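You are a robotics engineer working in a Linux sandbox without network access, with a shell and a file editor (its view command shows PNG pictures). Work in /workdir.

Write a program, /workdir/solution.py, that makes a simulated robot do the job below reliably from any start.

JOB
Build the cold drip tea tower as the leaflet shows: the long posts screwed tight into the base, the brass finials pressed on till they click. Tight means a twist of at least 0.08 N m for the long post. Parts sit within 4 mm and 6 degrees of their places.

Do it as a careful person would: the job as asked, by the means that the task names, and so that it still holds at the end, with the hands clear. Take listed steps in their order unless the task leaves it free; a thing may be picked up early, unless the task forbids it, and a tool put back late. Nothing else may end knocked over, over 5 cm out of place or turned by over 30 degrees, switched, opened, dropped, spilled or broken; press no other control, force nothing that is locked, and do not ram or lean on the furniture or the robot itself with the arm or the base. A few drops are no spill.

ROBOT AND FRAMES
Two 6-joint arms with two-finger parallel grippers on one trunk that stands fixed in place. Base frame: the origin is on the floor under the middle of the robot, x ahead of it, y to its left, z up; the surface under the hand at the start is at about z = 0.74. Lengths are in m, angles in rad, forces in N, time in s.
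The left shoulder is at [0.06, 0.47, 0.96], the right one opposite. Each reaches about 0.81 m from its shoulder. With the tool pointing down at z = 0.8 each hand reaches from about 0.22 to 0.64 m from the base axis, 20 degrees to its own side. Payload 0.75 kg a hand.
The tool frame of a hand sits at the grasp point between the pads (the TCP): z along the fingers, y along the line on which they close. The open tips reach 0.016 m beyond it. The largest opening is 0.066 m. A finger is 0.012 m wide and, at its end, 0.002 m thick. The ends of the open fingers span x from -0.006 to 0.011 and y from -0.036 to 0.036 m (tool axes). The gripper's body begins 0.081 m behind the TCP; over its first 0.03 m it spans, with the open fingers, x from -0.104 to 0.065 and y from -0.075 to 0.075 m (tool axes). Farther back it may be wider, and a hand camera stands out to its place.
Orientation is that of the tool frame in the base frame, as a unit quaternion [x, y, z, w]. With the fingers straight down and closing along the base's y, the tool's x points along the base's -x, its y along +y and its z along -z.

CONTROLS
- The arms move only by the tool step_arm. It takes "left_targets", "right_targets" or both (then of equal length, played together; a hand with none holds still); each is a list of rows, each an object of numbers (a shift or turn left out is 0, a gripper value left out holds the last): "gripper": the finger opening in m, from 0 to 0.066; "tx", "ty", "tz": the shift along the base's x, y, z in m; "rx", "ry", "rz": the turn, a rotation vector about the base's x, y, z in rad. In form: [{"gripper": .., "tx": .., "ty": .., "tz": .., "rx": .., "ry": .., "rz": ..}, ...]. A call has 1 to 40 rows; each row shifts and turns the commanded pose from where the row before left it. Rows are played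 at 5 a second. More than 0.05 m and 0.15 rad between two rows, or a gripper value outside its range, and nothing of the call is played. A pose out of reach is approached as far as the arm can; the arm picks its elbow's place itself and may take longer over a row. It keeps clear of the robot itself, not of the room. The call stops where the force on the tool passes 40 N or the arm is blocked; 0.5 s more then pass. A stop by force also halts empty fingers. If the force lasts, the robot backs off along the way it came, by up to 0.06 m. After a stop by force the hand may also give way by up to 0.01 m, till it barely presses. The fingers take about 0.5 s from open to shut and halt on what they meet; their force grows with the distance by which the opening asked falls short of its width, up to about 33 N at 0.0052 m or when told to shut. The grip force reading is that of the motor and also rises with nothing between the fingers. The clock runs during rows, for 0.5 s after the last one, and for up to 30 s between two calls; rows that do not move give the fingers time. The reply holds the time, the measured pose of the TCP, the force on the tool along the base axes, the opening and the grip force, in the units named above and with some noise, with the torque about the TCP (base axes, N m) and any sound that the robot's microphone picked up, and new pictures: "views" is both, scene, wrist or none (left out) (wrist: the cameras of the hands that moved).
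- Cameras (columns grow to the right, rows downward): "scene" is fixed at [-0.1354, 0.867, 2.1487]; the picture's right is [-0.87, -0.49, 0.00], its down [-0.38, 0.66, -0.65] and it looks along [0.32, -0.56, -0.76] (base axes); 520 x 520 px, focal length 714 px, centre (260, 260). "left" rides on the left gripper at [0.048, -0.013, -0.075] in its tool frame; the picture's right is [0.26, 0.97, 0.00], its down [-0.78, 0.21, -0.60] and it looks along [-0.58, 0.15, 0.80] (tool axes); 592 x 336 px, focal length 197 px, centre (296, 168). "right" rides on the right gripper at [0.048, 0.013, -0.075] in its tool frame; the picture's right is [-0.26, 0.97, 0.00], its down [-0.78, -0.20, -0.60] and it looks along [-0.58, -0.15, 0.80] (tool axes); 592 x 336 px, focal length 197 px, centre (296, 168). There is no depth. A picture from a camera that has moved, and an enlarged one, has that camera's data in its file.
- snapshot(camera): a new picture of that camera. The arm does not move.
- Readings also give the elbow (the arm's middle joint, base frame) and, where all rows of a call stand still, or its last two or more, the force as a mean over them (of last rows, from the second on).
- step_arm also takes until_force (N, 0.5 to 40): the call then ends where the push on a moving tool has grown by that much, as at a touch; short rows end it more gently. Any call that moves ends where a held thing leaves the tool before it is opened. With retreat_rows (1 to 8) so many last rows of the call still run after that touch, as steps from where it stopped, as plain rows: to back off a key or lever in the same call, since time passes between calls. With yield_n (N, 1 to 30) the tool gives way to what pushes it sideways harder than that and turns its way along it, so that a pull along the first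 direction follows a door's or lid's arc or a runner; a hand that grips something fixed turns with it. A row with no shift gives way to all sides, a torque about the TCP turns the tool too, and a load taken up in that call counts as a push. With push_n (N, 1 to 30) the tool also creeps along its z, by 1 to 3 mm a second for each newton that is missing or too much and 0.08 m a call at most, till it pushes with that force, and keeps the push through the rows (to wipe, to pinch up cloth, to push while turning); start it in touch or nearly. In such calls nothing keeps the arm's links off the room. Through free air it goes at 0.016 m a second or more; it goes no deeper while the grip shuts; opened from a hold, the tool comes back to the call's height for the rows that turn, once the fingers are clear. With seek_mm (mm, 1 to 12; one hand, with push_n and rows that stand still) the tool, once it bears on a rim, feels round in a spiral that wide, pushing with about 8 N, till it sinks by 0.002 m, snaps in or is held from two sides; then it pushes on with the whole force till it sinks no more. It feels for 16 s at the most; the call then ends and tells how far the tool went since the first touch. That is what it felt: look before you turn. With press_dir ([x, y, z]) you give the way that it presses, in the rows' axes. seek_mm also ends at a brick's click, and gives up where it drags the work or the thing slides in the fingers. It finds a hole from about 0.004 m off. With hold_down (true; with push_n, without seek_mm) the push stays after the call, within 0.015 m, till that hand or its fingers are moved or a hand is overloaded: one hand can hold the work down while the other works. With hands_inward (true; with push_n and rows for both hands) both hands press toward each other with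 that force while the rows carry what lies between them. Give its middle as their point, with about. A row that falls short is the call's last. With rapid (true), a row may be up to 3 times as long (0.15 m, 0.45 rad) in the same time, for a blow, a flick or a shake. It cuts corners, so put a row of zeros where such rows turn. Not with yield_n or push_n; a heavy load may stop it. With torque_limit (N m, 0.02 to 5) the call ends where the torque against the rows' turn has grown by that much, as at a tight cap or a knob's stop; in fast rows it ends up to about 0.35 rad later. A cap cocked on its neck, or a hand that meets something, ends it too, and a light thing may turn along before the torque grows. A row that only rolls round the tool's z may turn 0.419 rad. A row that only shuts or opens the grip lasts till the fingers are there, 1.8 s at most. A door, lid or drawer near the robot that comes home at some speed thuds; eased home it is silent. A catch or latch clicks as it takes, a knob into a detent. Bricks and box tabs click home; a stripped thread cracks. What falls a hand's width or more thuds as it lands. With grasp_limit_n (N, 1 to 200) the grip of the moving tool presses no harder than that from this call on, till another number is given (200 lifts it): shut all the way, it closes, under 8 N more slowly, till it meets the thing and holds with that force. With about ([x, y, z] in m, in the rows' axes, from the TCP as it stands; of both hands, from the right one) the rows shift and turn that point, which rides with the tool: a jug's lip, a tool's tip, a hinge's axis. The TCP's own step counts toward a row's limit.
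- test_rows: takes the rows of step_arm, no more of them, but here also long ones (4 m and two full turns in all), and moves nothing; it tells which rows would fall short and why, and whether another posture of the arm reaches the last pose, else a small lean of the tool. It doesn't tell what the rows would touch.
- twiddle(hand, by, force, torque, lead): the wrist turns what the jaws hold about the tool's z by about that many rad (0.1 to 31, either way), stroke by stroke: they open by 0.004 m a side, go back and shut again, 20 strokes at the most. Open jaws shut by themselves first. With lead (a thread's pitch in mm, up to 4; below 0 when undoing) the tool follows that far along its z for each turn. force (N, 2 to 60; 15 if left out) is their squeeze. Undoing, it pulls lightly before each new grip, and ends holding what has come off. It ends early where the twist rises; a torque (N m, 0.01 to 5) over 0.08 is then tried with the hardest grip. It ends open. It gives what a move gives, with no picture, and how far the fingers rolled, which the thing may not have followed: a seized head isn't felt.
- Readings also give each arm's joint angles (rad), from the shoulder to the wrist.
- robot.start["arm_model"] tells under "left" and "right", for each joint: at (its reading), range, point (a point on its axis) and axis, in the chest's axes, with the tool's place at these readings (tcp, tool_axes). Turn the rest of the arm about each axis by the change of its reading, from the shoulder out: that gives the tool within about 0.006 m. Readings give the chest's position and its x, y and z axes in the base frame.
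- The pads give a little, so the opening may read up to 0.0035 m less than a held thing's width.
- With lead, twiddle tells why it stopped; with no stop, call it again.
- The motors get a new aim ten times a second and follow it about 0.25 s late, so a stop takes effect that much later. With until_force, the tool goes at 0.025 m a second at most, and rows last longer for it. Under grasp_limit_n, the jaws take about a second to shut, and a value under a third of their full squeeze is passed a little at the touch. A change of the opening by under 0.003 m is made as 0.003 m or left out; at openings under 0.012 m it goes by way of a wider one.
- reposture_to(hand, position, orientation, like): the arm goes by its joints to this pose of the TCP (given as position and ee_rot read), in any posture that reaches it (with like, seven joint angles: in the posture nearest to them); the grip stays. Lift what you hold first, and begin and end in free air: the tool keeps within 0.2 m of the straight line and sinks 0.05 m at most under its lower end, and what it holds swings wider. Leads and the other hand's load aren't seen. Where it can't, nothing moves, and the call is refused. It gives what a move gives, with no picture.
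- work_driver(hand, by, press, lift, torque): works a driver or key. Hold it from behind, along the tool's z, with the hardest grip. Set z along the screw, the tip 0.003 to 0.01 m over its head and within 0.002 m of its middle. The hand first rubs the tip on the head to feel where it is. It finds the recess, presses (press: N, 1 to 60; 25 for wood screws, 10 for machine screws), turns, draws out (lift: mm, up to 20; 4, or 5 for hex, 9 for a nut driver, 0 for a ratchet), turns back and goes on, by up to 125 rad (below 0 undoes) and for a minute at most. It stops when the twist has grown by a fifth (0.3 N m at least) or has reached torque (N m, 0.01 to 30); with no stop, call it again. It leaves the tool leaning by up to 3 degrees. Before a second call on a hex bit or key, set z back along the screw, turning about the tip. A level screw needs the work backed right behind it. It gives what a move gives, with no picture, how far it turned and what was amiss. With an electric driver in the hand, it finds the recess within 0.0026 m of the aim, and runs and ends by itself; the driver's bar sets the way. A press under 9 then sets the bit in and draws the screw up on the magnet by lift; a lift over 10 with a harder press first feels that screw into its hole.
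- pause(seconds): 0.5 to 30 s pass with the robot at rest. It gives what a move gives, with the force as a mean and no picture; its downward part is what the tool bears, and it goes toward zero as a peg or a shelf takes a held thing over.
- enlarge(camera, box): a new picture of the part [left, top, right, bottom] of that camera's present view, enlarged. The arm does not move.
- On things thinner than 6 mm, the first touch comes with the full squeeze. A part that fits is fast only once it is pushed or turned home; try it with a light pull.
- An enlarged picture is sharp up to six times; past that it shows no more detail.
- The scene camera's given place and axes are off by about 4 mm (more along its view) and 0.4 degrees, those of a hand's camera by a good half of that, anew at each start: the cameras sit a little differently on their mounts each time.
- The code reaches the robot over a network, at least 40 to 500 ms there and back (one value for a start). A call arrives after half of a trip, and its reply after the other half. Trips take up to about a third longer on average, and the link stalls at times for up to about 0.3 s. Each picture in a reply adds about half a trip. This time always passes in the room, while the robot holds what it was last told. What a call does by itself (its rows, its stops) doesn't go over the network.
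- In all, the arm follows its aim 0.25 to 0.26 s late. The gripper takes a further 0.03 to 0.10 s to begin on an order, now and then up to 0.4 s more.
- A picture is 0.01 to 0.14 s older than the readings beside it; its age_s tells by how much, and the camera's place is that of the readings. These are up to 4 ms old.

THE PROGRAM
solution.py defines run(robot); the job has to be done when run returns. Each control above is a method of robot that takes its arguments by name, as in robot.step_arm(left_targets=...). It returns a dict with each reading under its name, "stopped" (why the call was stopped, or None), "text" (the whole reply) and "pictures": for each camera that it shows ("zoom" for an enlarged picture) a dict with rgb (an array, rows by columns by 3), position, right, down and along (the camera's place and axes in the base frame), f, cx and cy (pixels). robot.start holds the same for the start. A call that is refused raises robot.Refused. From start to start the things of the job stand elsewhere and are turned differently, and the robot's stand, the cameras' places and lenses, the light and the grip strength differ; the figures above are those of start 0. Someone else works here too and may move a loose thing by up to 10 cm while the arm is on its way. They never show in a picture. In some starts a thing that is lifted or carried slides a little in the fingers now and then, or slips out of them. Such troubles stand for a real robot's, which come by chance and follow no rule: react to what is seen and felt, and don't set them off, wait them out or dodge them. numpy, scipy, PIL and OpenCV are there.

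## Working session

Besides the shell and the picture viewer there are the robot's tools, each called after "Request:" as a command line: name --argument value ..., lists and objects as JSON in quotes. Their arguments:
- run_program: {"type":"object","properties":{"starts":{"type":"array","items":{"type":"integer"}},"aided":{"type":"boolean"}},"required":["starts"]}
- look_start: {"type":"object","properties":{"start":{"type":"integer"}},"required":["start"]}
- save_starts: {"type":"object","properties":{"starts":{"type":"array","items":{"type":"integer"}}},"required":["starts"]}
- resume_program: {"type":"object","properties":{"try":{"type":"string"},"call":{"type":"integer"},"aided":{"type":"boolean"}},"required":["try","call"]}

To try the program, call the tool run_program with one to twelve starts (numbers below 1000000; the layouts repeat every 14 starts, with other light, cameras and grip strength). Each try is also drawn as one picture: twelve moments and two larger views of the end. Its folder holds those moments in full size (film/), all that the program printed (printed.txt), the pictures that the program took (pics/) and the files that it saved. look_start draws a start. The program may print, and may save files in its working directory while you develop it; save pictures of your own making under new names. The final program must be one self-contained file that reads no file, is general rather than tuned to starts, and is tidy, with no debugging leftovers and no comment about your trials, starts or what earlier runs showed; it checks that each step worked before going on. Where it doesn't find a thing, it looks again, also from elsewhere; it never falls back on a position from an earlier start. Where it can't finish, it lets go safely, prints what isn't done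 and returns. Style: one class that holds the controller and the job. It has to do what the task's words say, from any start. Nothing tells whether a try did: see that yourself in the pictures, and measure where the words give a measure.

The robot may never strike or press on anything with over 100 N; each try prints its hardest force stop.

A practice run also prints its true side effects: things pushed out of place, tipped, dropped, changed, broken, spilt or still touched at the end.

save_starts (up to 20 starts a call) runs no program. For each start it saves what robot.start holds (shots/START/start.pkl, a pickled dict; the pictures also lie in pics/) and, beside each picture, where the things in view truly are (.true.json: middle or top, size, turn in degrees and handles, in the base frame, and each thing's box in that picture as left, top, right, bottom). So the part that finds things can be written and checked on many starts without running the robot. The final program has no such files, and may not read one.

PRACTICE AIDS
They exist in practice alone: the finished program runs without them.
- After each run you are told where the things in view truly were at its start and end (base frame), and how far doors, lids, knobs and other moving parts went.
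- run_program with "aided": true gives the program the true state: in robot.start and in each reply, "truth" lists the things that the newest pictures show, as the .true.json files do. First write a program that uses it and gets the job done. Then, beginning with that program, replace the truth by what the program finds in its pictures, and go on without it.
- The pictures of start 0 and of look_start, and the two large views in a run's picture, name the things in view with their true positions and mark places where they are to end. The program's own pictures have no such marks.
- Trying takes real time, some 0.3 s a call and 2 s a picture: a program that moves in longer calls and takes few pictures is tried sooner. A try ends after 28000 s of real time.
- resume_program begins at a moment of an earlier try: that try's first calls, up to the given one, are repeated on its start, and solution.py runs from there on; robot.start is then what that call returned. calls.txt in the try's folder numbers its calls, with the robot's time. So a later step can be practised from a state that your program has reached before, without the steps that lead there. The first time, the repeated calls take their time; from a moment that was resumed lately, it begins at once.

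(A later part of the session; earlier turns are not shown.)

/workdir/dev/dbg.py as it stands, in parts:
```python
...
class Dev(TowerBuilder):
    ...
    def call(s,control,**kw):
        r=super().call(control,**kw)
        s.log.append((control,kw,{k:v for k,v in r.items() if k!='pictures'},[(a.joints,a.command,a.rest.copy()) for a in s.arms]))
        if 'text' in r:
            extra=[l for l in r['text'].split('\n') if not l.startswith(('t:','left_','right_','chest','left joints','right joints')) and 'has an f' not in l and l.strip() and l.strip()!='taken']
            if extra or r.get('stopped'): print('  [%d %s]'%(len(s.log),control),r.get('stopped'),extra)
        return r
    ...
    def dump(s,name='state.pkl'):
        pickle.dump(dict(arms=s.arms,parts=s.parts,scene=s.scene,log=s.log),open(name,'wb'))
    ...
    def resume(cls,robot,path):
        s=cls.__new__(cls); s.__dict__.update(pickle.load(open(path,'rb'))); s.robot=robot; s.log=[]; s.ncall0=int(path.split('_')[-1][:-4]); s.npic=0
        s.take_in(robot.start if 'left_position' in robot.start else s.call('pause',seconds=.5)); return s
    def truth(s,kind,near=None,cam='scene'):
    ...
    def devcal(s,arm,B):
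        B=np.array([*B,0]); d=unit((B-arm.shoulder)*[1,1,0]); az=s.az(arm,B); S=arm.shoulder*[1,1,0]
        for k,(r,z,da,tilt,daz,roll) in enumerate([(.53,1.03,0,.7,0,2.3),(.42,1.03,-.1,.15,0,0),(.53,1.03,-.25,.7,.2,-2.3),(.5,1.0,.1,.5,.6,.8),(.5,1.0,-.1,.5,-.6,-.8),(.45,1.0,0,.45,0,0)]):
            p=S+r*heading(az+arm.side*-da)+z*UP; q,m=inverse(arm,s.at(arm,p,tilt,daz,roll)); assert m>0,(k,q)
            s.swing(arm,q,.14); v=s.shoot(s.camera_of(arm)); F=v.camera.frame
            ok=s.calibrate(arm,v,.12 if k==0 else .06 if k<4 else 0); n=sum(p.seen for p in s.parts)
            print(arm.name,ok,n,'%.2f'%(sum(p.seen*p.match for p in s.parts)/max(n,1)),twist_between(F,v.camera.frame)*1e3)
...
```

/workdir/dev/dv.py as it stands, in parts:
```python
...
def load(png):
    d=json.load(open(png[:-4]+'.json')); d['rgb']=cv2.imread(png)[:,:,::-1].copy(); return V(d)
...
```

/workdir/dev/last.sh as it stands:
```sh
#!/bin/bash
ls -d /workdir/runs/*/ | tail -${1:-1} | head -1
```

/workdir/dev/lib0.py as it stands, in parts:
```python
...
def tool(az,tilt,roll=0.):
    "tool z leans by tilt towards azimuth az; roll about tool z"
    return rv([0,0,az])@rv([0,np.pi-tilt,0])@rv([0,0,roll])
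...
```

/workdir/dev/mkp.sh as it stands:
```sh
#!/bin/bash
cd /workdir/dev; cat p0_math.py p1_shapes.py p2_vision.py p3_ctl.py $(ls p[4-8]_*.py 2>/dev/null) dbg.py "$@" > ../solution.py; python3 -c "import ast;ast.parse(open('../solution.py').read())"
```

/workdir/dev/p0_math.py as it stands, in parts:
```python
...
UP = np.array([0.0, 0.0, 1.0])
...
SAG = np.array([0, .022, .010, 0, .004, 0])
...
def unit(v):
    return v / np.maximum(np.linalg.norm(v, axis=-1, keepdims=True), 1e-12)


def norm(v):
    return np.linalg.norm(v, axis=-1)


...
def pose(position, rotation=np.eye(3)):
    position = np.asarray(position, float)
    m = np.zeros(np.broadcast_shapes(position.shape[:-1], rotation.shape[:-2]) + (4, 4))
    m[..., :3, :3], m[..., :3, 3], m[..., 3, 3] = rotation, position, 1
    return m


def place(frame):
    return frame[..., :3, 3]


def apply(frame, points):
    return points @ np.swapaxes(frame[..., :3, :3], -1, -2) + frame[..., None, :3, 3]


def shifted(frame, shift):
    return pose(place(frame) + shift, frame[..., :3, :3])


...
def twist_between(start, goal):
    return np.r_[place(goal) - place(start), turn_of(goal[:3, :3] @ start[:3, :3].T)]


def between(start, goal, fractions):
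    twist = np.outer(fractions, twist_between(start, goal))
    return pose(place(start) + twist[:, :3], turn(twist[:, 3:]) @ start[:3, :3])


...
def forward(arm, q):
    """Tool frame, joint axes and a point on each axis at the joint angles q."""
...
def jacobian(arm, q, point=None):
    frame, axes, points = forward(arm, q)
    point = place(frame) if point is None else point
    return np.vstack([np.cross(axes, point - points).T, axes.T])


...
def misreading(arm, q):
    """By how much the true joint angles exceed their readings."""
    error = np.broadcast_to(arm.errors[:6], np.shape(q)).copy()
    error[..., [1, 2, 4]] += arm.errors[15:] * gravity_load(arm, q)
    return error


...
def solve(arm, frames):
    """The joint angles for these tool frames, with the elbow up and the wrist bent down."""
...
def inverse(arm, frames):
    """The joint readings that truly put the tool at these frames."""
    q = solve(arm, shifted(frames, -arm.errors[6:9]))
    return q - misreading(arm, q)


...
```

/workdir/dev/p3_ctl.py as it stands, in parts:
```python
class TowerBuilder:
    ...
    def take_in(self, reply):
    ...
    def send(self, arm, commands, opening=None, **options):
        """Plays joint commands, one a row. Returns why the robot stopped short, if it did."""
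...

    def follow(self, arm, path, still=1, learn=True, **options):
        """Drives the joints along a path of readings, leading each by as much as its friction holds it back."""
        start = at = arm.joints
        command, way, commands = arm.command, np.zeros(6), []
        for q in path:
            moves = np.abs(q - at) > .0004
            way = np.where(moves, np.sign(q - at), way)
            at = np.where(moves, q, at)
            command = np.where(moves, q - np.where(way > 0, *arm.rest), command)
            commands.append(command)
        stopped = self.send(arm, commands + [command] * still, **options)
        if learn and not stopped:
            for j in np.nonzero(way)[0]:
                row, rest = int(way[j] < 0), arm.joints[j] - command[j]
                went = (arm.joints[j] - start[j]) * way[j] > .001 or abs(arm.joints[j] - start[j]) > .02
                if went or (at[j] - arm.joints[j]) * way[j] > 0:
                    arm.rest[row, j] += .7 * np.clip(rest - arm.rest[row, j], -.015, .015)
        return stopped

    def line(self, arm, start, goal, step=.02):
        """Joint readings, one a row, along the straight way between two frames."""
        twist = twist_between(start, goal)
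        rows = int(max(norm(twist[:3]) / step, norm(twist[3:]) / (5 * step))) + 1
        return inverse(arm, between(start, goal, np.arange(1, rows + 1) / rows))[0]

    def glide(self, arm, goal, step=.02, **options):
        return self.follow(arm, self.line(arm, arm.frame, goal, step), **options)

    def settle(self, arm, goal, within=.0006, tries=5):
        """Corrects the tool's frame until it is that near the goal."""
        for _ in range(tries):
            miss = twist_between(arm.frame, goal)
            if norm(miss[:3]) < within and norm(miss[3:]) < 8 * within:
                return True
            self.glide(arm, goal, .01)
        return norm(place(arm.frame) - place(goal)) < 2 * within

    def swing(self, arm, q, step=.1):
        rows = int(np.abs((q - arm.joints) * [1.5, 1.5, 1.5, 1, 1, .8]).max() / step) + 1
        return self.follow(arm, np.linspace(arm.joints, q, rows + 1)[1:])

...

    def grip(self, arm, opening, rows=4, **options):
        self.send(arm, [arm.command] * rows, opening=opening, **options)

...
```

```bash
cd /workdir/dev; python3 - <<'E'
s=open('p3_ctl.py').read()
old=s[s.index('    def follow(self'):s.index('    def grip(self')]
new='''    def follow(self, arm, path, still=1, learn=True, **options):
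        """Drives the joints along a path of readings, leading each by as much as its friction holds it back."""
        start = at = arm.joints
        command, way, commands = arm.command, np.zeros(6), []
        for q in path:
            moves = np.abs(q - at) > .001
            way, at = np.where(moves, np.sign(q - at), way), np.where(moves, q, at)
            command = np.where(way != 0, q - arm.sag + way * arm.play, command)
            commands.append(command)
        stopped = self.send(arm, commands + [command] * still, **options)
        if learn and not stopped:
            self.learn_sag(arm, way * (np.abs(arm.joints - start) > .003), .6)
        return stopped

    def learn_sag(self, arm, way, trust):
        """Updates the sag from where the joints have come to rest after sliding this way."""
        lag = arm.joints - arm.command
        arm.sag = np.where(way != 0, arm.sag + trust * (lag + way * arm.play - arm.sag), arm.sag)
        arm.sag = np.clip(arm.sag, lag - arm.play - .002, lag + arm.play + .002)

    def line(self, arm, start, goal, step=.02):
        """Joint readings, one a row, along the straight way between two frames."""
        twist = twist_between(start, goal)
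        rows = int(max(norm(twist[:3]) / step, norm(twist[3:]) / (5 * step))) + 1
        return inverse(arm, between(start, goal, np.arange(1, rows + 1) / rows))

    def glide(self, arm, goal, step=.01, **options):
        return self.follow(arm, self.line(arm, arm.frame, goal, step), **options)

    def nudge(self, arm, point, shift, step=.004, learn=True, **options):
        """Shifts a point that rides with the tool. The command does not turn, so the arm moves at its finest."""
        start, aim = arm.joints, forward(arm, arm.command)[0]
        lag = start - arm.command
        low, high = np.minimum(arm.sag - arm.play, lag) - lag, np.maximum(arm.sag + arm.play, lag) - lag
        to_joints = np.linalg.inv(jacobian(arm, arm.command))[:, :3]
        to_point = jacobian(arm, start + misreading(arm, start), point - arm.errors[6:9])[:3]
        rows, move, moves = int(norm(shift) / step) + 1, np.zeros(3), []
        for k in range(1, rows + 1):
            for _ in range(80):
                slide = np.clip(0, to_joints @ move + low, to_joints @ move + high)
                move = move + .5 * (shift * k / rows - to_point @ slide)
            moves.append(move)
        stopped = self.send(arm, solve(arm, shifted(aim, np.array(moves + [move]))), **options)
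        if learn and not stopped:
            went = arm.joints - start
            self.learn_sag(arm, np.sign(went) * (np.abs(went) > .002) * (went * slide > 0), .7)
        return stopped

    def swing(self, arm, q, pace=.12):
        """Moves the joints straight to q, starting and ending softly."""
        rows = int(np.abs((q - arm.joints) * [1.5, 1.5, 1.5, 1, 1, .8]).max() / pace * 1.3) + 2
        t = np.arange(1, rows + 1)[:, None] / rows
        return self.follow(arm, arm.joints + (t - .1 * np.sin(2 * np.pi * t)) * (q - arm.joints))

    def resync(self, arm):
        """Makes the commanded pose known again."""
        arm.sag = SAG.copy()
        q = arm.joints - arm.sag
        frame = forward(arm, q)[0]
        self.call("reposture_to", hand=arm.name, position=place(frame).tolist(),
                  orientation=Rotation.from_matrix(frame[:3, :3]).as_quat().tolist(),
                  like=np.insert(arm.sign * q, 2, 0).tolist())
        arm.command = q

'''
s=s.replace(old,new)
open('p3_ctl.py','w').write(s)
s=open('dbg.py').read()
s=s.replace("a.rest.copy()","a.sag.copy()").replace("q,m=inverse(arm,s.at(arm,p,tilt,daz,roll)); assert m>0,(k,q)","q=inverse(arm,s.at(arm,p,tilt,daz,roll))")
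s=s.replace("        s.take_in(robot.start if","        for a in s.arms:\n            if not hasattr(a,'sag'): a.sag=SAG.copy(); a.play=np.array([.005,.014,.007,.001,.003,.001])\n        s.take_in(robot.start if")
open('dbg.py','w').write(s)
E
cat > e5.py <<'E'
def run(robot):
    b=Dev.resume(robot,'/workdir/runs/007_start6/ck_30.pkl'); arm=b.right; b.resync(arm); rng=np.random.default_rng(0)
    for P,tilt,daz in (([.40,-.05,.95],.7,0),([.50,.01,1.0],.8,.3),([.40,.07,.90],.6,-.3),([.5,.08,1.0],1.0,0),([.36,-.2,1.0],.4,.5)):
      for rep in range(2):
        G=b.at(arm,np.array(P),tilt,daz); T=pose([0,0,0]); lever=G[:3,:3].T@[0,0,-.06]; tip=lambda: apply(arm.frame,lever[None])[0]; goal=place(G)+[0,0,-.06]
        d=unit((place(G)-arm.shoulder)*[1,1,0]); A=np.array([d,np.cross(UP,d),UP])
        def row(tag,h): e=twist_between(G,arm.frame); print(tag,A@(tip()-goal-h*UP)*1e3,A@e[3:]*1e3,'lag',(arm.joints-arm.command)*1e3,'sag',arm.sag*1e3)
        b.swing(arm,inverse(arm,shifted(G,[0,0,.04]))); b.glide(arm,shifted(G,[0,0,.012])); print(np.round(arm.joints*1e3)); row('hover',.012)
        b.call('pause',seconds=1.5); goal=goal+np.r_[rng.normal(0,.0015,2),0]
        for h in (.008,.005,.002,-.004):
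            b.nudge(arm,tip(),goal+h*UP-tip()); row('  h%2.0f '%(h*1e3),h)
    b.dump()
E
./mkp.sh e5.py
```

```text
(no output)
```

Request:
resume_program --try "007_start6" --call 30

```text
start 6: the program ran to its end; ended at 190 s after 71 calls; force stops 0; side effects: none; picture: runs/013_start6/film.png
truly, at the start (base frame, m): ring shelf middle [0.52, 0.315, 0.767], turned -90.0 degrees; ring shelf middle [0.34, 0.215, 0.767], turned -90.0 degrees; short post middle [0.47, -0.14, 0.802], turned -90.0 degrees; short post middle [0.47, -0.21, 0.802], turned -90.0 degrees; short post middle [0.47, -0.28, 0.802], turned -90.0 degrees; tea flask middle [0.298, -0.155, 0.795], turned -57.0 degrees; leaf glass middle [0.479, -0.359, 0.786], turned 92.0 degrees; water globe middle [0.285, -0.414, 0.803], turned 63.0 degrees; globe lid middle [0.513, 0.175, 0.765], turned 132.0 degrees; long post middle [0.565, -0.14, 0.836], turned 90.0 degrees; brass finial middle [0.585, 0.163, 0.763], turned 53.0 degrees; long post middle [0.565, -0.21, 0.836], turned 90.0 degrees; brass finial middle [0.58, 0.115, 0.763], turned 90.0 degrees; long post middle [0.565, -0.28, 0.836], turned 90.0 degrees; brass finial middle [0.58, 0.055, 0.763], turned 90.0 degrees; wiper cage middle [0.47, -0.8, 0.775], turned -90.0 degrees
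truly, at the end (base frame, m): ring shelf middle [0.52, 0.315, 0.767], turned -90.0 degrees; ring shelf middle [0.34, 0.215, 0.767], turned -90.0 degrees; short post middle [0.47, -0.14, 0.802], turned -90.0 degrees; short post middle [0.47, -0.21, 0.802], turned -90.0 degrees; short post middle [0.47, -0.28, 0.802], turned -90.0 degrees; tea flask middle [0.298, -0.155, 0.795], turned -57.0 degrees; leaf glass middle [0.479, -0.359, 0.786], turned 92.0 degrees; water globe middle [0.285, -0.414, 0.803], turned 63.0 degrees; globe lid middle [0.513, 0.175, 0.765], turned 132.0 degrees; long post middle [0.565, -0.14, 0.836], turned 90.0 degrees; brass finial middle [0.585, 0.163, 0.763], turned 53.0 degrees; long post middle [0.565, -0.21, 0.836], turned 90.0 degrees; brass finial middle [0.58, 0.115, 0.763], turned 90.0 degrees; long post middle [0.565, -0.28, 0.836], turned 90.0 degrees; brass finial middle [0.58, 0.055, 0.763], turned 90.0 degrees; tower base middle [0.435, 0.01, 0.761], turned -90.0 degrees
2 9.3 1.8 3.5 4.6 2.6] sag [-0.8 22.9  9.9  2.7  0.7  5.5]
[885. 700. 976.  33. 470. -56.]
hover [0.6 1.  0.8] [-1.2 -6.8  6.3] lag [ 5.   7.9  6.7  3.8  1.8 -3.7] sag [-0.2 23.9 11.5  0.8  2.8 -0.7]
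  h 8  [-0.2 -0.5 -1.4] [-3.8 10.7 -1.5] lag [ -6.4  29.3   9.5   7.7  -4.6 -11.2] sag [-1.  23.9 15.   4.9 -0.3 -8.2]
  h 5  [ 0.4 -0.6  0.8] [-5.1  6.3 -0.9] lag [ -7.2  21.    6.9   8.7   1.9 -13.8] sag [ -1.   23.9  14.2   5.7  -0.9 -10.8]
  h 2  [-0.3 -0.1 -1.5] [-3.5  6.4 -2.2] lag [ -7.4  20.3  12.3   7.8  -2.6 -11. ] sag [ -1.   23.9  17.7   6.5  -4.2 -10.2]
  h-4  [0.  0.3 0.2] [-3.9 -0.4 -0.8] lag [ -7.2  13.5  11.3   9.   -1.7 -12.9] sag [ -1.   23.9  18.1   6.5  -4.5 -10.2]
[884. 701. 960.  22. 482. -44.]
hover [ 1.8 -1.1  5.1] [-1.5 -9.6 -0.8] lag [ 4.8  5.2 11.4 -5.6  0.4  3.6] sag [ 0.3 19.5 20.4 -4.2 -3.1  2.8]
  h 8  [-0.1 -0.4  2.3] [-1.2 12.2 -8.4] lag [-5.8 29.5  5.8  0.8  3.7 -3.2] sag [-0.5 19.5 14.8 -1.4  3.8 -0.7]
  h 5  [ 0.3 -0.2  1.4] [-0.5  7.  -8.2] lag [-6.3 21.8  2.5  2.   9.6 -4. ] sag [-0.5 19.5 11.1 -1.   5.7 -1. ]
  h 2  [-0.9  0.  -2.1] [-1.   9.2 -7.2] lag [-6.3 19.7  8.3  2.8  8.1 -5.5] sag [-0.5 19.5 14.  -0.2  5.3 -2.5]
  h-4  [1.  0.9 2. ] [ 2.9 -4.8  1.5] lag [ 5.2 10.8  2.6  0.5  8.4  1.5] sag [ 0.  19.5 10.9  1.   5.4 -0.4]
[ 611.  -38. 1835.  278. 1037. -746.]
hover [ 1.5 -1.6 -1.5] [-4.4 -0.7 -4. ] lag [ 5.6  2.8  1.1 -8.   1.8  4.3] sag [ 0.8 14.9  8.4 -5.   1.3  1.9]
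  h 8  [-0.2  0.4  0.1] [-1.6 10.  -7.5] lag [-3.6 18.   2.5 -3.4 -1.7 -3.9] sag [ 1.2 14.9  9.2 -4.6  1.3 -1.5]
  h 5  [-0.5  0.6  0.3] [-0.1  6.9 -0.9] lag [ 6.6  5.2  1.2 -4.5  7.8  3.2] sag [ 1.2 14.9  8.5 -3.9  3.8  1.1]
  h 2  [0.5 0.1 0.5] [-0.2  3.2 -0.5] lag [ 6.7  2.3 -2.4 -4.8 10.4  4.3] sag [ 1.2 15.9  5.8 -3.8  6.3  2.6]
  h-4  [ 0.2  0.3 -1.5] [ 0.7  4.7 -1.4] lag [ 7.5  5.  -1.3 -4.5  7.8  5.8] sag [ 1.2 18.1  5.7 -3.6  5.3  4.1]
[ 605.  -41. 1840.  288. 1038. -758.]
hover [ 0.1 -1.4 -2. ] [ 2.2 -0.7 -0.9] lag [ 0.7  2.4  4.   3.1  3.  -5.8] sag [ 1.2 15.6  9.1  2.   2.3 -3.7]
  h 8  [-1.7 -1.8 -2.5] [  3.3  12.1 -10.1] lag [-8.7  2.1 22.8  3.7 -2.2 -7.7] sag [-2.2 15.9 13.8  2.5  2.3 -5.8]
  h 5  [ 0.9 -0.8  0.7] [  2.7  11.9 -11. ] lag [-9.9  2.8 19.7  2.9  0.  -7.3] sag [-4.1 16.5 13.   2.   2.3 -6.1]
  h 2  [ 0.9 -0.3  1. ] [  1.7   9.8 -11. ] lag [-10.6  11.7   2.8   1.2   5.7  -5.7] sag [-4.1 16.5 10.8  2.   2.6 -6.1]
  h-4  [0.2 0.3 0.4] [  1.2   5.9 -13.5] lag [-9.   7.5  2.5 -0.7  5.  -0.3] sag [-4.  16.5  9.9  0.8  2.2 -2.8]
```

```bash
cd /workdir; head -40 $(dev/last.sh)/printed.txt
```

```text
[ 879.  266. 1707.   23.  478.  -45.]
hover [-0.1  0.2  1.5] [-0.2 -2.1  1. ] lag [ 7.   3.8  4.6 -4.9  6.7  4.3] sag [ 1.6 19.1 11.4 -4.   3.4  3.7]
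  h 8  [ 0.1  0.1 -1.6] [ 0.7 -0.6 -1.7] lag [ 7.2  7.2  4.3 -8.2  5.  10.2] sag [ 1.6 20.6 11.3 -5.2  2.4  7.2]
  h 5  [ 0.1 -0.4  0.2] [ 1.4 -1.8 -3. ] lag [ 6.4  6.1  4.8 -8.   4.4 10.9] sag [ 1.6 20.6 11.6 -5.2  1.7  7.9]
  h 2  [ 0.3 -1.7  0.7] [ -0.2  -2.1 -10.7] lag [-6.3  5.9  2.5 -3.9  6.9  2.6] sag [ 0.7 20.1 10.2 -5.   3.3  4.9]
  h-4  [ 0.4 -0.1  0.3] [ -0.4  -2.2 -10. ] lag [-6.3  6.7  0.2 -4.3  8.3  2.5] sag [-0.7 20.5  8.1 -5.2  4.7  3.9]
[ 879.  266. 1713.   34.  468.  -53.]
hover [0.1 1.5 0.2] [ 3.7 -6.1  3.6] lag [ 5.2  0.4  9.9  1.8 -2.5  0.3] sag [-0.2 15.6 14.3 -1.2 -1.7  3.2]
  h 8  [-1.7  0.1 -4. ] [ 1.  11.3  1.9] lag [ 6.6  4.2 25.9 -6.7 -5.2  8.4] sag [ 1.  17.4 17.5 -3.7 -2.   5.4]
  h 5  [ 0.2  0.9 -0.6] [ 2.7 12.4  5. ] lag [ 6.8  5.9 23.4  0.3 -3.1  1. ] sag [ 1.  19.1 16.8 -2.7 -0.7  1.6]
  h 2  [1.9 0.7 2.2] [3.7 3.2 5.3] lag [7.2 9.5 2.6 0.9 4.8 1.4] sag [ 1.  19.1 11.6 -2.1  1.1  0.8]
  h-4  [-0.3 -0.  -0.8] [ 3.3 -0.3  5.7] lag [6.1 5.6 4.6 1.2 3.2 0. ] sag [ 1.  19.4 11.6 -1.8  0.5 -0.4]
[ 736.  599. 1045.  414.  787. -597.]
hover [-0.3  0.6  0.3] [ 3.6  1.9 -1.6] lag [ 6.2  5.1  7.7 -4.9  7.5  7. ] sag [ 1.6 19.1 15.3 -4.2  3.3  4.4]
  h 8  [ 0.6 -1.4  1.2] [ 1.7 -0.5 -7.9] lag [-5.7  6.5  4.2 -1.9  9.3 -0.1] sag [ 1.3 19.1 12.5 -3.3  5.4  2. ]
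  h 5  [-0.  -1.2 -0.6] [  2.2   3.8 -10.8] lag [-7.8 10.   2.7 -3.7 11.1  2.8] sag [-0.8 19.1 10.5 -3.3  7.3  2. ]
  h 2  [ 0.1  0.2 -0.4] [  2.4   3.9 -11.5] lag [-7.4 10.3  1.3 -5.1 11.8  5.2] sag [-1.9 19.1  9.  -3.3  8.3  2.2]
  h-4  [ 0.3  0.9 -1.9] [2.8 1.9 0.3] lag [ 4.5  9.1 -0.7 -5.9 12.4  6.8] sag [-1.9 21.9  7.1 -4.4  9.1  4.7]
[ 736.  594. 1053.  418.  780. -607.]
hover [-0.5  0.8  1.5] [ 0.6 -4.1  2.5] lag [ 4.  36.2  3.5 -0.5 10.7 -2. ] sag [-1.5 24.4  8.  -1.4  9.2 -0.9]
  h 8  [1.5 0.3 4.5] [ -2.4 -29.    1.5] lag [ 4.9 16.6 -6.6 -6.3 13.8  4.9] sag [-1.5 24.4  2.4 -4.1 10.3  2.5]
  h 5  [-0.9 -0.1 -1.1] [ -1.5 -22.9   3.6] lag [ 4.1 19.5 -1.6 -3.1 13.2  0.5] sag [-1.5 24.4  4.5 -2.7 10.2  0.4]
  h 2  [-0.2 -0.9 -0.3] [ -3.1 -27.3  -2.9] lag [-8.4 17.1 -0.1  2.9 12.4 -9.6] sag [-1.5 24.4  6.2 -0.1  9.6 -6.6]
  h-4  [-0.4  0.4 -0.6] [ -2.8 -28.1  -6.7] lag [-7.8 13.  -0.5 -3.4 13.8 -0. ] sag [-2.4 24.4  6.4 -1.8 10.5 -2.7]
[1060.  707. 1099. -258.  786.  462.]
hover [1.8 2.1 3. ] [  5.8 -10.1   4.8] lag [ 5.2  4.   7.9  8.8  0.3 -8.5] sag [-0.4 19.7 14.7  5.8  0.5 -5.7]
  h 8  [0.5 0.6 0.1] [ 5.  -0.5  4.6] lag [ 5.8 13.3  9.6  7.5 -0.8 -6.9] sag [-0.4 19.7 16.   6.3 -2.5 -5.7]
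  h 5  [ 1.2 -0.1  1.9] [ 5.9 -5.1  5.4] lag [  4.9  11.2   3.3  10.3   2.3 -10.5] sag [-0.4 19.7 12.   7.3 -1.2 -7.5]
  h 2  [-1.2 -1.4 -1.9] [ 5.9 -4.4 -6.6] lag [-7.5  8.7  9.2  9.6 -0.1 -9.5] sag [-0.5 19.7 15.   8.2 -2.6 -8.2]
  h-4  [ 0.4  0.2 -0.7] [ 5.9 -9.4 -6.2] lag [-7.   6.9  8.7  7.9 -2.6 -7.8] sag [-1.5 20.5 15.5  7.3 -4.7 -7.2]
[1061.  713. 1092. -269.  796.  464.]
hover [ 1.4 -0.1  1.7] [-5.2 -3.   4.2] lag [-5.2  9.   0.9  2.9  5.5 -0.8] sag [-1.5 22.5  9.9  3.3  1.8  1.5]
  h 8  [-0.3  0.  -0.5] [-4.8  0.2  4.5] lag [-6.4 10.5  3.9  4.1  3.9 -2.1] sag [-1.5 22.5 10.6  3.2  1.2 -0.3]
  h 5  [-0.   0.5 -0.5] [-2.9 -3.7  8.4] lag [ 4.4  8.3  6.  -0.3  1.9  8.5] sag [-1.5 22.5 12.3  2.7 -0.5  5.5]
  h 2  [0.3 0.8 0.4] [-3.1 -4.9 11.7] lag [5.6 7.7 5.5 0.5 1.2 6.1] sag [-1.4 21.9 12.5  2.7 -1.4  5.5]
  h-4  [0.2 0.2 0.2] [-2.4 -3.  13.7] lag [6.2 9.3 1.8 3.5 4.6 2.6] sag [-0.8 22.9  9.9  2.7  0.7  5.5]
[885. 700. 976.  33. 470. -56.]
hover [0.6 1.  0.8] [-1.2 -6.8  6.3] lag [ 5.   7.9  6.7  3.8  1.8 -3.7] sag [-0.2 23.9 11.5  0.8  2.8 -0.7]
  h 8  [-0.2 -0.5 -1.4] [-3.8 10.7 -1.5] lag [ -6.4  29.3   9.5   7.7  -4.6 -11.2] sag [-1.  23.9 15.   4.9 -0.3 -8.2]
  h 5  [ 0.4 -0.6  0.8] [-5.1  6.3 -0.9] lag [ -7.2  21.    6.9   8.7   1.9 -13.8] sag [ -1.   23.9  14.2   5.7  -0.9 -10.8]
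```

```bash
cd /workdir/dev; cat > e5.py <<'E'
def run(robot):
    b=Dev.resume(robot,'/workdir/runs/007_start6/ck_30.pkl'); arm=b.right; b.resync(arm)
    G=b.at(arm,np.array([.43,-.0,.98]),.6); b.swing(arm,inverse(arm,shifted(G,[0,0,.05]))); b.glide(arm,G); b.resync(arm)
    C=forward(arm,arm.command)[0]
    d=unit((place(C)-arm.shoulder)*[1,1,0]); A=np.array([d,np.cross(UP,d),UP]); sg=1
    for size,n,eps in ((.001,1,0),(.001,1,1e-12),(.003,1,0),(.008,1,0),(.001,8,0),(.0005,1,0)):
        sg=-sg; v=sg*size*unit(A[1]-.5*UP+.2*d)
        C=shifted(C,unit(v)*.02); b.call('step_arm',right_targets=[dict(zip(('tx','ty','tz'),(unit(v)*.002).tolist()))]*10)
        for i in range(9):
            C=shifted(C,v*n); b.call('step_arm',right_targets=[dict(tx=v[0],ty=v[1],tz=v[2],rx=eps,rz=eps)]*n); arm.command=solve(arm,C)
            e=twist_between(C,forward(arm,arm.joints)[0])*1e3; print(size,n,eps,'lag',(arm.joints-arm.command)*1e3,A@e[:3],A@e[3:])
    b.dump()
E
./mkp.sh e5.py
```

```text
(no output)
```

Request:
resume_program --try "007_start6" --call 30

```text
start 6: the program ran to its end; ended at 164 s after 64 calls; force stops 0; side effects: none; picture: runs/014_start6/film.png
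truly, at the start (base frame, m): ring shelf middle [0.52, 0.315, 0.767], turned -90.0 degrees; ring shelf middle [0.34, 0.215, 0.767], turned -90.0 degrees; short post middle [0.47, -0.14, 0.802], turned -90.0 degrees; short post middle [0.47, -0.21, 0.802], turned -90.0 degrees; short post middle [0.47, -0.28, 0.802], turned -90.0 degrees; tea flask middle [0.298, -0.155, 0.795], turned -57.0 degrees; leaf glass middle [0.479, -0.359, 0.786], turned 92.0 degrees; water globe middle [0.285, -0.414, 0.803], turned 63.0 degrees; globe lid middle [0.513, 0.175, 0.765], turned 132.0 degrees; long post middle [0.565, -0.14, 0.836], turned 90.0 degrees; brass finial middle [0.585, 0.163, 0.763], turned 53.0 degrees; long post middle [0.565, -0.21, 0.836], turned 90.0 degrees; brass finial middle [0.58, 0.115, 0.763], turned 90.0 degrees; long post middle [0.565, -0.28, 0.836], turned 90.0 degrees; brass finial middle [0.58, 0.055, 0.763], turned 90.0 degrees; wiper cage middle [0.47, -0.8, 0.775], turned -90.0 degrees
truly, at the end (base frame, m): ring shelf middle [0.52, 0.315, 0.767], turned -90.0 degrees; ring shelf middle [0.34, 0.215, 0.767], turned -90.0 degrees; short post middle [0.47, -0.14, 0.802], turned -90.0 degrees; short post middle [0.47, -0.21, 0.802], turned -90.0 degrees; short post middle [0.47, -0.28, 0.802], turned -90.0 degrees; leaf glass middle [0.479, -0.359, 0.786], turned 92.0 degrees; water globe middle [0.285, -0.414, 0.803], turned 63.0 degrees; globe lid middle [0.513, 0.175, 0.765], turned 132.0 degrees; long post middle [0.565, -0.14, 0.836], turned 90.0 degrees; brass finial middle [0.585, 0.163, 0.763], turned 53.0 degrees; long post middle [0.565, -0.21, 0.836], turned 90.0 degrees; brass finial middle [0.58, 0.115, 0.763], turned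 90.0 degrees; long post middle [0.565, -0.28, 0.836], turned 90.0 degrees; brass finial middle [0.58, 0.055, 0.763], turned 90.0 degrees; tower base middle [0.435, 0.01, 0.761], turned -90.0 degrees; drip tower board middle [0.435, 0.01, 0.765], turned -90.0 degrees
0 lag [ 6.6 36.2 16.3 -7.6  2.3  7. ] [ -2.    3.  -28.5] [ 0.7 55.2  1.9]
0.003 1 0 lag [ 6.8 33.5 17.4 -7.1  2.3  6.8] [ -2.3   3.2 -27.4] [ 1.2 53.7  2.2]
0.003 1 0 lag [ 7.2 33.5 17.3 -8.1  1.5  5.2] [ -2.    3.3 -27.2] [-0.5 52.8  4. ]
0.008 1 0 lag [-3.3 13.1  7.5 -2.6  3.1 -2.1] [ -1.6  -2.3 -11.3] [-2.9 23.8 -1. ]
0.008 1 0 lag [-3.7  6.6  6.6 -2.4  5.  -3. ] [-2.  -2.5 -7.3] [-3.6 18.3 -0.8]
0.008 1 0 lag [-3.6  6.6  5.4 -3.   4.6 -1.3] [-1.6 -2.6 -6.7] [-3.5 16.6 -2.1]
0.008 1 0 lag [-3.7  7.2  5.1 -1.7  5.7 -2.7] [-1.8 -2.5 -7.1] [-3.3 18.  -1.2]
0.008 1 0 lag [-4.   5.8  7.5 -2.8  5.1 -0.9] [-2.2 -2.9 -7.2] [-3.6 18.4 -2.9]
0.008 1 0 lag [-4.7  4.6  8.3 -2.1  6.5 -4.1] [-2.6 -3.3 -6.9] [-5.1 19.3 -1.1]
0.008 1 0 lag [-4.8  6.7 10.5 -0.8  5.2 -3.6] [-2.9 -3.2 -9. ] [-3.9 22.3 -1.8]
0.008 1 0 lag [-5.7  6.1 13.9 -0.   2.3 -4.8] [-3.1 -3.6 -9.7] [-4.1 22.2 -1.8]
0.008 1 0 lag [-4.   5.8 17.8 -1.4  2.1 -3.2] [ -4.   -2.9 -11. ] [-5.1 25.5 -1.2]
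0.001 8 0 lag [ 7.2 33.1  9.  -7.2 -1.4  6.4] [ -1.2   3.3 -23.5] [-4.7 40.6  3.3]
0.001 8 0 lag [ 6.1 33.8 10.7 -6.9 -1.7  5.6] [ -1.3   2.6 -24.5] [-4.2 42.7  2.6]
0.001 8 0 lag [ 5.4 33.3 11.1 -3.9 -3.   1.6] [ -1.    2.7 -24.2] [-3.  41.4  4.6]
0.001 8 0 lag [ 5.3 35.5 12.6 -5.8 -3.5  2.5] [ -1.1   2.3 -26.1] [-3.7 44.8  4.1]
0.001 8 0 lag [ 3.9 34.8 13.3 -3.4 -3.   1.6] [ -1.2   1.9 -26. ] [-1.2 45.2  3.1]
0.001 8 0 lag [ 2.4 36.7 15.8 -3.7 -3.6  0.5] [ -1.4   0.9 -28. ] [-1.2 49.   2.3]
0.001 8 0 lag [ 2.9 36.  18.  -2.9 -5.3 -1.8] [ -1.4   1.4 -28.2] [-1.  48.7  4.5]
0.001 8 0 lag [ 2.3 35.5 22.1 -3.  -6.8  0.8] [ -1.9   1.  -29.4] [ 1.2 50.9  1.5]
0.001 8 0 lag [ 2.9 34.2 25.8 -3.5 -8.1 -1. ] [ -2.3   1.3 -30. ] [ 0.6 52.1  3.5]
0.0005 1 0 lag [-8.1 21.8 13.8 -0.6 -3.  -7.1] [ -1.7  -4.8 -18.4] [-2.9 32.6 -2.3]
0.0005 1 0 lag [-8.7 21.5 13.9 -0.8 -4.3 -7.2] [ -1.5  -5.2 -18. ] [-3.2 31.  -2.9]
0.0005 1 0 lag [-9.6 21.1 13.7 -0.1 -3.7 -8.4] [ -1.6  -5.7 -17.8] [-3.2 31.  -2.9]
0.0005 1 0 lag [-10.4  20.5  14.4   0.7  -4.7  -9.6] [ -1.6  -6.  -17.6] [-3.2 30.1 -2.9]
0.0005 1 0 lag [-11.2  20.2  14.4   1.5  -4.1 -10.7] [ -1.7  -6.4 -17.5] [-3.1 30.2 -2.8]
0.0005 1 0 lag [-10.3  19.8  14.6   1.1  -3.7 -10.2] [ -1.8  -5.9 -17.4] [-3.2 30.6 -2.3]
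0.0005 1 0 lag [-10.5  19.5  14.4   1.2  -3.1 -10. ] [ -1.9  -6.  -17.2] [-3.  30.6 -2.6]
0.0005 1 0 lag [-10.2  19.2  14.6   0.6  -2.7  -9.3] [ -2.   -5.9 -17.2] [-3.2 31.  -2.8]
0.0005 1 0 lag [-8.9 17.8 16.1  0.  -3.2 -7.7] [ -2.3  -5.2 -16.8] [-2.9 30.5 -2.8]
```

```bash
cd /workdir; head -36 $(dev/last.sh)/printed.txt
```

```text
0.001 1 0 lag [ 4.9 37.4 12.6 -4.4  1.6  2.1] [ -1.6   2.3 -27.7] [-1.1 51.8  3.9]
0.001 1 0 lag [ 6.4 37.7 12.8 -5.8  0.7  4.4] [ -1.4   3.1 -27.9] [-1.1 51.5  3.7]
0.001 1 0 lag [ 5.7 37.2 13.3 -6.8  3.7  5.6] [ -2.    2.5 -28.1] [-1.1 54.6  2.2]
0.001 1 0 lag [ 6.4 35.8 13.4 -5.8  2.4  4.3] [ -1.8   3.1 -27.2] [-1.  51.9  3.8]
0.001 1 0 lag [ 5.2 37.  12.1 -5.9  4.8  4.3] [ -1.9   2.4 -27.6] [-0.8 54.1  2.7]
0.001 1 0 lag [ 6.5 35.4 12.5 -6.9  4.   6.5] [ -1.9   3.  -26.7] [-0.6 52.2  2.3]
0.001 1 0 lag [ 5.2 36.6 11.8 -5.9  3.2  4.8] [ -1.6   2.4 -27.1] [-0.4 51.9  2.3]
0.001 1 0 lag [ 6.6 37.  12.2 -6.4  2.2  5.8] [ -1.4   3.1 -27.4] [-0.3 51.7  2.9]
0.001 1 0 lag [ 5.6 36.1 13.7 -5.9  1.9  4.8] [ -1.7   2.6 -27.3] [-0.3 51.9  2.6]
0.001 1 1e-12 lag [-4.1 20.2  6.6 -3.4  5.7 -2.3] [ -1.7  -2.9 -15.5] [-4.  32.5 -1.5]
0.001 1 1e-12 lag [-4.1 19.7  6.7 -4.   4.2 -0.6] [ -1.5  -3.  -15.1] [-3.7 30.7 -2.9]
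0.001 1 1e-12 lag [-5.8 18.9  6.5 -2.5  5.2 -3. ] [ -1.6  -3.8 -14.6] [-3.6 30.7 -2.8]
0.001 1 1e-12 lag [-5.8 17.3  8.  -2.5  4.2 -3.7] [ -1.8  -3.8 -14.1] [-4.1 29.5 -2.3]
0.001 1 1e-12 lag [-5.8 16.5  7.8 -2.9  5.1 -3. ] [ -1.9  -3.9 -13.7] [-4.1 29.4 -2.8]
0.001 1 1e-12 lag [-5.8 16.4  6.9 -3.5  4.3 -1.9] [ -1.6  -3.9 -13.2] [-4.2 27.6 -3.6]
0.001 1 1e-12 lag [-6.1 15.8  7.  -3.3  5.7 -1.8] [ -1.9  -4.1 -13. ] [-4.  28.5 -4. ]
0.001 1 1e-12 lag [-6.4 14.4  7.8 -2.1  6.2 -3.4] [ -2.2  -4.1 -12.5] [-3.7 28.3 -3.2]
0.001 1 1e-12 lag [-7.  13.4  7.1 -1.1  5.6 -4.1] [ -2.   -4.3 -11.6] [-3.2 26.1 -3.4]
0.003 1 0 lag [ 6.1 31.6 11.1 -6.5  2.4  4.8] [ -1.5   2.8 -23.7] [-1.7 45.3  3.2]
0.003 1 0 lag [ 5.5 33.7 12.1 -6.2  2.7  5.9] [ -1.6   2.5 -25.4] [-0.4 48.8  1.7]
0.003 1 0 lag [ 5.3 34.8 13.3 -7.1  1.   5. ] [ -1.5   2.2 -26.4] [-1.4 49.5  2.2]
0.003 1 0 lag [ 6.7 35.7 15.  -6.6  0.2  4.5] [ -1.6   3.1 -27.4] [-0.9 51.2  3.8]
0.003 1 0 lag [ 6.4 35.9 15.7 -7.1  3.8  6.1] [ -2.3   2.9 -28.3] [ 0.1 55.8  2.5]
0.003 1 0 lag [ 7.1 35.5 15.6 -7.8  5.7  6.5] [ -2.5   3.3 -28.2] [ 0.  57.3  3.1]
0.003 1 0 lag [ 6.6 36.2 16.3 -7.6  2.3  7. ] [ -2.    3.  -28.5] [ 0.7 55.2  1.9]
0.003 1 0 lag [ 6.8 33.5 17.4 -7.1  2.3  6.8] [ -2.3   3.2 -27.4] [ 1.2 53.7  2.2]
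0.003 1 0 lag [ 7.2 33.5 17.3 -8.1  1.5  5.2] [ -2.    3.3 -27.2] [-0.5 52.8  4. ]
0.008 1 0 lag [-3.3 13.1  7.5 -2.6  3.1 -2.1] [ -1.6  -2.3 -11.3] [-2.9 23.8 -1. ]
0.008 1 0 lag [-3.7  6.6  6.6 -2.4  5.  -3. ] [-2.  -2.5 -7.3] [-3.6 18.3 -0.8]
0.008 1 0 lag [-3.6  6.6  5.4 -3.   4.6 -1.3] [-1.6 -2.6 -6.7] [-3.5 16.6 -2.1]
0.008 1 0 lag [-3.7  7.2  5.1 -1.7  5.7 -2.7] [-1.8 -2.5 -7.1] [-3.3 18.  -1.2]
0.008 1 0 lag [-4.   5.8  7.5 -2.8  5.1 -0.9] [-2.2 -2.9 -7.2] [-3.6 18.4 -2.9]
0.008 1 0 lag [-4.7  4.6  8.3 -2.1  6.5 -4.1] [-2.6 -3.3 -6.9] [-5.1 19.3 -1.1]
0.008 1 0 lag [-4.8  6.7 10.5 -0.8  5.2 -3.6] [-2.9 -3.2 -9. ] [-3.9 22.3 -1.8]
0.008 1 0 lag [-5.7  6.1 13.9 -0.   2.3 -4.8] [-3.1 -3.6 -9.7] [-4.1 22.2 -1.8]
0.008 1 0 lag [-4.   5.8 17.8 -1.4  2.1 -3.2] [ -4.   -2.9 -11. ] [-5.1 25.5 -1.2]
```

```bash
cd /workdir/dev; cat > /tmp/a.py <<'E'
import pickle,sys
sys.path.insert(0,'/workdir')
from solution import *
D=pickle.load(open('/workdir/runs/013_start6/state.pkl','rb')); arm=D['arms'][1]
np.set_printoptions(precision=1,suppress=True,linewidth=200)
L=D['log']; prev=None; rows=[]
for c,kw,r,st in L:
    q,cmd,sag=st[1]
    if prev is not None and c=='step_arm':
        R=kw['right_targets']; lev=max(abs(x['rx'])+abs(x['ry'])+abs(x['rz']) for x in R)<1e-9
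        rows.append((lev,prev[0],prev[1],q,cmd))
    prev=(q,cmd)
for j in (3,4,5,2):
    print('joint',j)
    print(' | '.join(('%5.1f>%5.1f (%+.0f)'%((q0-c0)[j]*1e3,(q-c)[j]*1e3,(c-c0)[j]*1e3) if lev else '\n') for lev,q0,c0,q,c in rows).replace('\n | \n | ','\n'))
E
python3 /tmp/a.py
```

```text
joint 3

 -4.8> -8.2 (+2) |  -8.2> -8.0 (+1) |  -8.0> -3.9 (-19) |  -3.9> -4.3 (-6) | 
  1.8> -6.7 (+6) |  -6.7>  0.3 (-0) |   0.3>  0.9 (+4) |   0.9>  1.2 (+4) | 
 -4.8> -1.9 (-6) |  -1.9> -3.7 (+2) |  -3.7> -5.1 (+2) |  -5.1> -5.9 (+24) | 
 -0.6> -6.3 (+22) |  -6.3> -3.1 (+10) |  -3.1>  2.9 (-7) |   2.9> -3.4 (+11) | 
  9.5>  7.5 (-0) |   7.5> 10.3 (-3) |  10.3>  9.6 (-15) |   9.6>  7.9 (-6) | 
  3.7>  4.1 (-6) |   4.1> -0.3 (+5) |  -0.3>  0.5 (-1) |   0.5>  3.5 (-3) | 
  3.4>  7.7 (-31) |   7.7>  8.7 (-2) |   8.7>  7.8 (-2) |   7.8>  9.0 (-1) | 
 -6.4>  0.8 (-29) |   0.8>  2.0 (-1) |   2.0>  2.8 (-1) |   2.8>  0.5 (+29) | 
 -7.8> -3.4 (-6) |  -3.4> -4.5 (+8) |  -4.5> -4.8 (+3) |  -4.8> -4.5 (+4) | 
  2.4>  3.7 (-5) |   3.7>  2.9 (-2) |   2.9>  1.2 (+2) |   1.2> -0.7 (+5)
joint 4

  4.6>  5.0 (-16) |   5.0>  4.4 (-5) |   4.4>  6.9 (-10) |   6.9>  8.3 (-20) | 
 -2.3> -5.2 (+6) |  -5.2> -3.1 (+4) |  -3.1>  4.8 (-22) |   4.8>  3.2 (-34) | 
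  7.4>  9.3 (-16) |   9.3> 11.1 (-11) |  11.1> 11.8 (-10) |  11.8> 12.4 (-17) | 
 11.0> 13.8 (-41) |  13.8> 13.2 (-17) |  13.2> 12.4 (-15) |  12.4> 13.8 (-24) | 
 -0.1> -0.8 (-10) |  -0.8>  2.3 (-14) |   2.3> -0.1 (-16) |  -0.1> -2.6 (-13) | 
  5.4>  3.9 (-14) |   3.9>  1.9 (-14) |   1.9>  1.2 (-7) |   1.2>  4.6 (-17) | 
  2.7> -4.6 (+14) |  -4.6>  1.9 (-16) |   1.9> -2.6 (-13) |  -2.6> -1.7 (-26) | 
 -0.3>  3.7 (+8) |   3.7>  9.6 (-27) |   9.6>  8.1 (-17) |   8.1>  8.4 (-28) | 
  1.4> -1.7 (+7) |  -1.7>  7.8 (-20) |   7.8> 10.4 (-15) |  10.4>  7.8 (-21) | 
  1.0> -2.2 (+4) |  -2.2>  0.0 (-2) |   0.0>  5.7 (-18) |   5.7>  5.0 (-27)
joint 5

  4.0> 10.2 (-3) |  10.2> 10.9 (-1) |  10.9>  2.6 (+26) |   2.6>  2.5 (+8) | 
 -0.5>  8.4 (-8) |   8.4>  1.0 (-0) |   1.0>  1.4 (-5) |   1.4>  0.0 (-5) | 
  6.7> -0.1 (+9) |  -0.1>  2.8 (-2) |   2.8>  5.2 (-2) |   5.2>  6.8 (-35) | 
 -2.1>  4.9 (-30) |   4.9>  0.5 (-14) |   0.5> -9.6 (+11) |  -9.6> -0.0 (-14) | 
 -8.8> -6.9 (-1) |  -6.9>-10.5 (+4) | -10.5> -9.5 (+25) |  -9.5> -7.8 (+9) | 
 -0.7> -2.1 (+9) |  -2.1>  8.5 (-11) |   8.5>  6.1 (+1) |   6.1>  2.6 (+3) | 
 -3.4>-11.2 (+36) | -11.2>-13.8 (+2) | -13.8>-11.0 (+2) | -11.0>-12.9 (+1) | 
  3.4> -3.2 (+33) |  -3.2> -4.0 (+1) |  -4.0> -5.5 (+1) |  -5.5>  1.5 (-34) | 
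  3.8> -3.9 (+19) |  -3.9>  3.2 (-21) |   3.2>  4.3 (-7) |   4.3>  5.8 (-9) | 
 -4.5> -7.7 (+16) |  -7.7> -7.3 (+6) |  -7.3> -5.7 (-3) |  -5.7> -0.3 (-9)
joint 2

  6.4>  4.3 (+9) |   4.3>  4.8 (+3) |   4.8>  2.5 (+6) |   2.5>  0.2 (+12) | 
 11.3> 25.9 (-18) |  25.9> 23.4 (-8) |  23.4>  2.6 (+25) |   2.6>  4.6 (+26) | 
  9.1>  4.2 (+13) |   4.2>  2.7 (+13) |   2.7>  1.3 (+8) |   1.3> -0.7 (+19) | 
  3.6> -6.6 (+27) |  -6.6> -1.6 (+23) |  -1.6> -0.1 (+8) |  -0.1> -0.5 (+21) | 
  9.7>  9.6 (+19) |   9.6>  3.3 (+11) |   3.3>  9.2 (+17) |   9.2>  8.7 (+5) | 
  1.9>  3.9 (+16) |   3.9>  6.0 (+9) |   6.0>  5.5 (+4) |   5.5>  1.8 (+10) | 
  8.4>  9.5 (+7) |   9.5>  6.9 (+8) |   6.9> 12.3 (+13) |  12.3> 11.3 (+19) | 
 13.3>  5.8 (+16) |   5.8>  2.5 (+19) |   2.5>  8.3 (+15) |   8.3>  2.6 (+18) | 
  1.7>  2.5 (+4) |   2.5>  1.2 (+12) |   1.2> -2.4 (+11) |  -2.4> -1.3 (+18) | 
  5.9> 22.8 (-18) |  22.8> 19.7 (-6) |  19.7>  2.8 (+26) |   2.8>  2.5 (+24)
```

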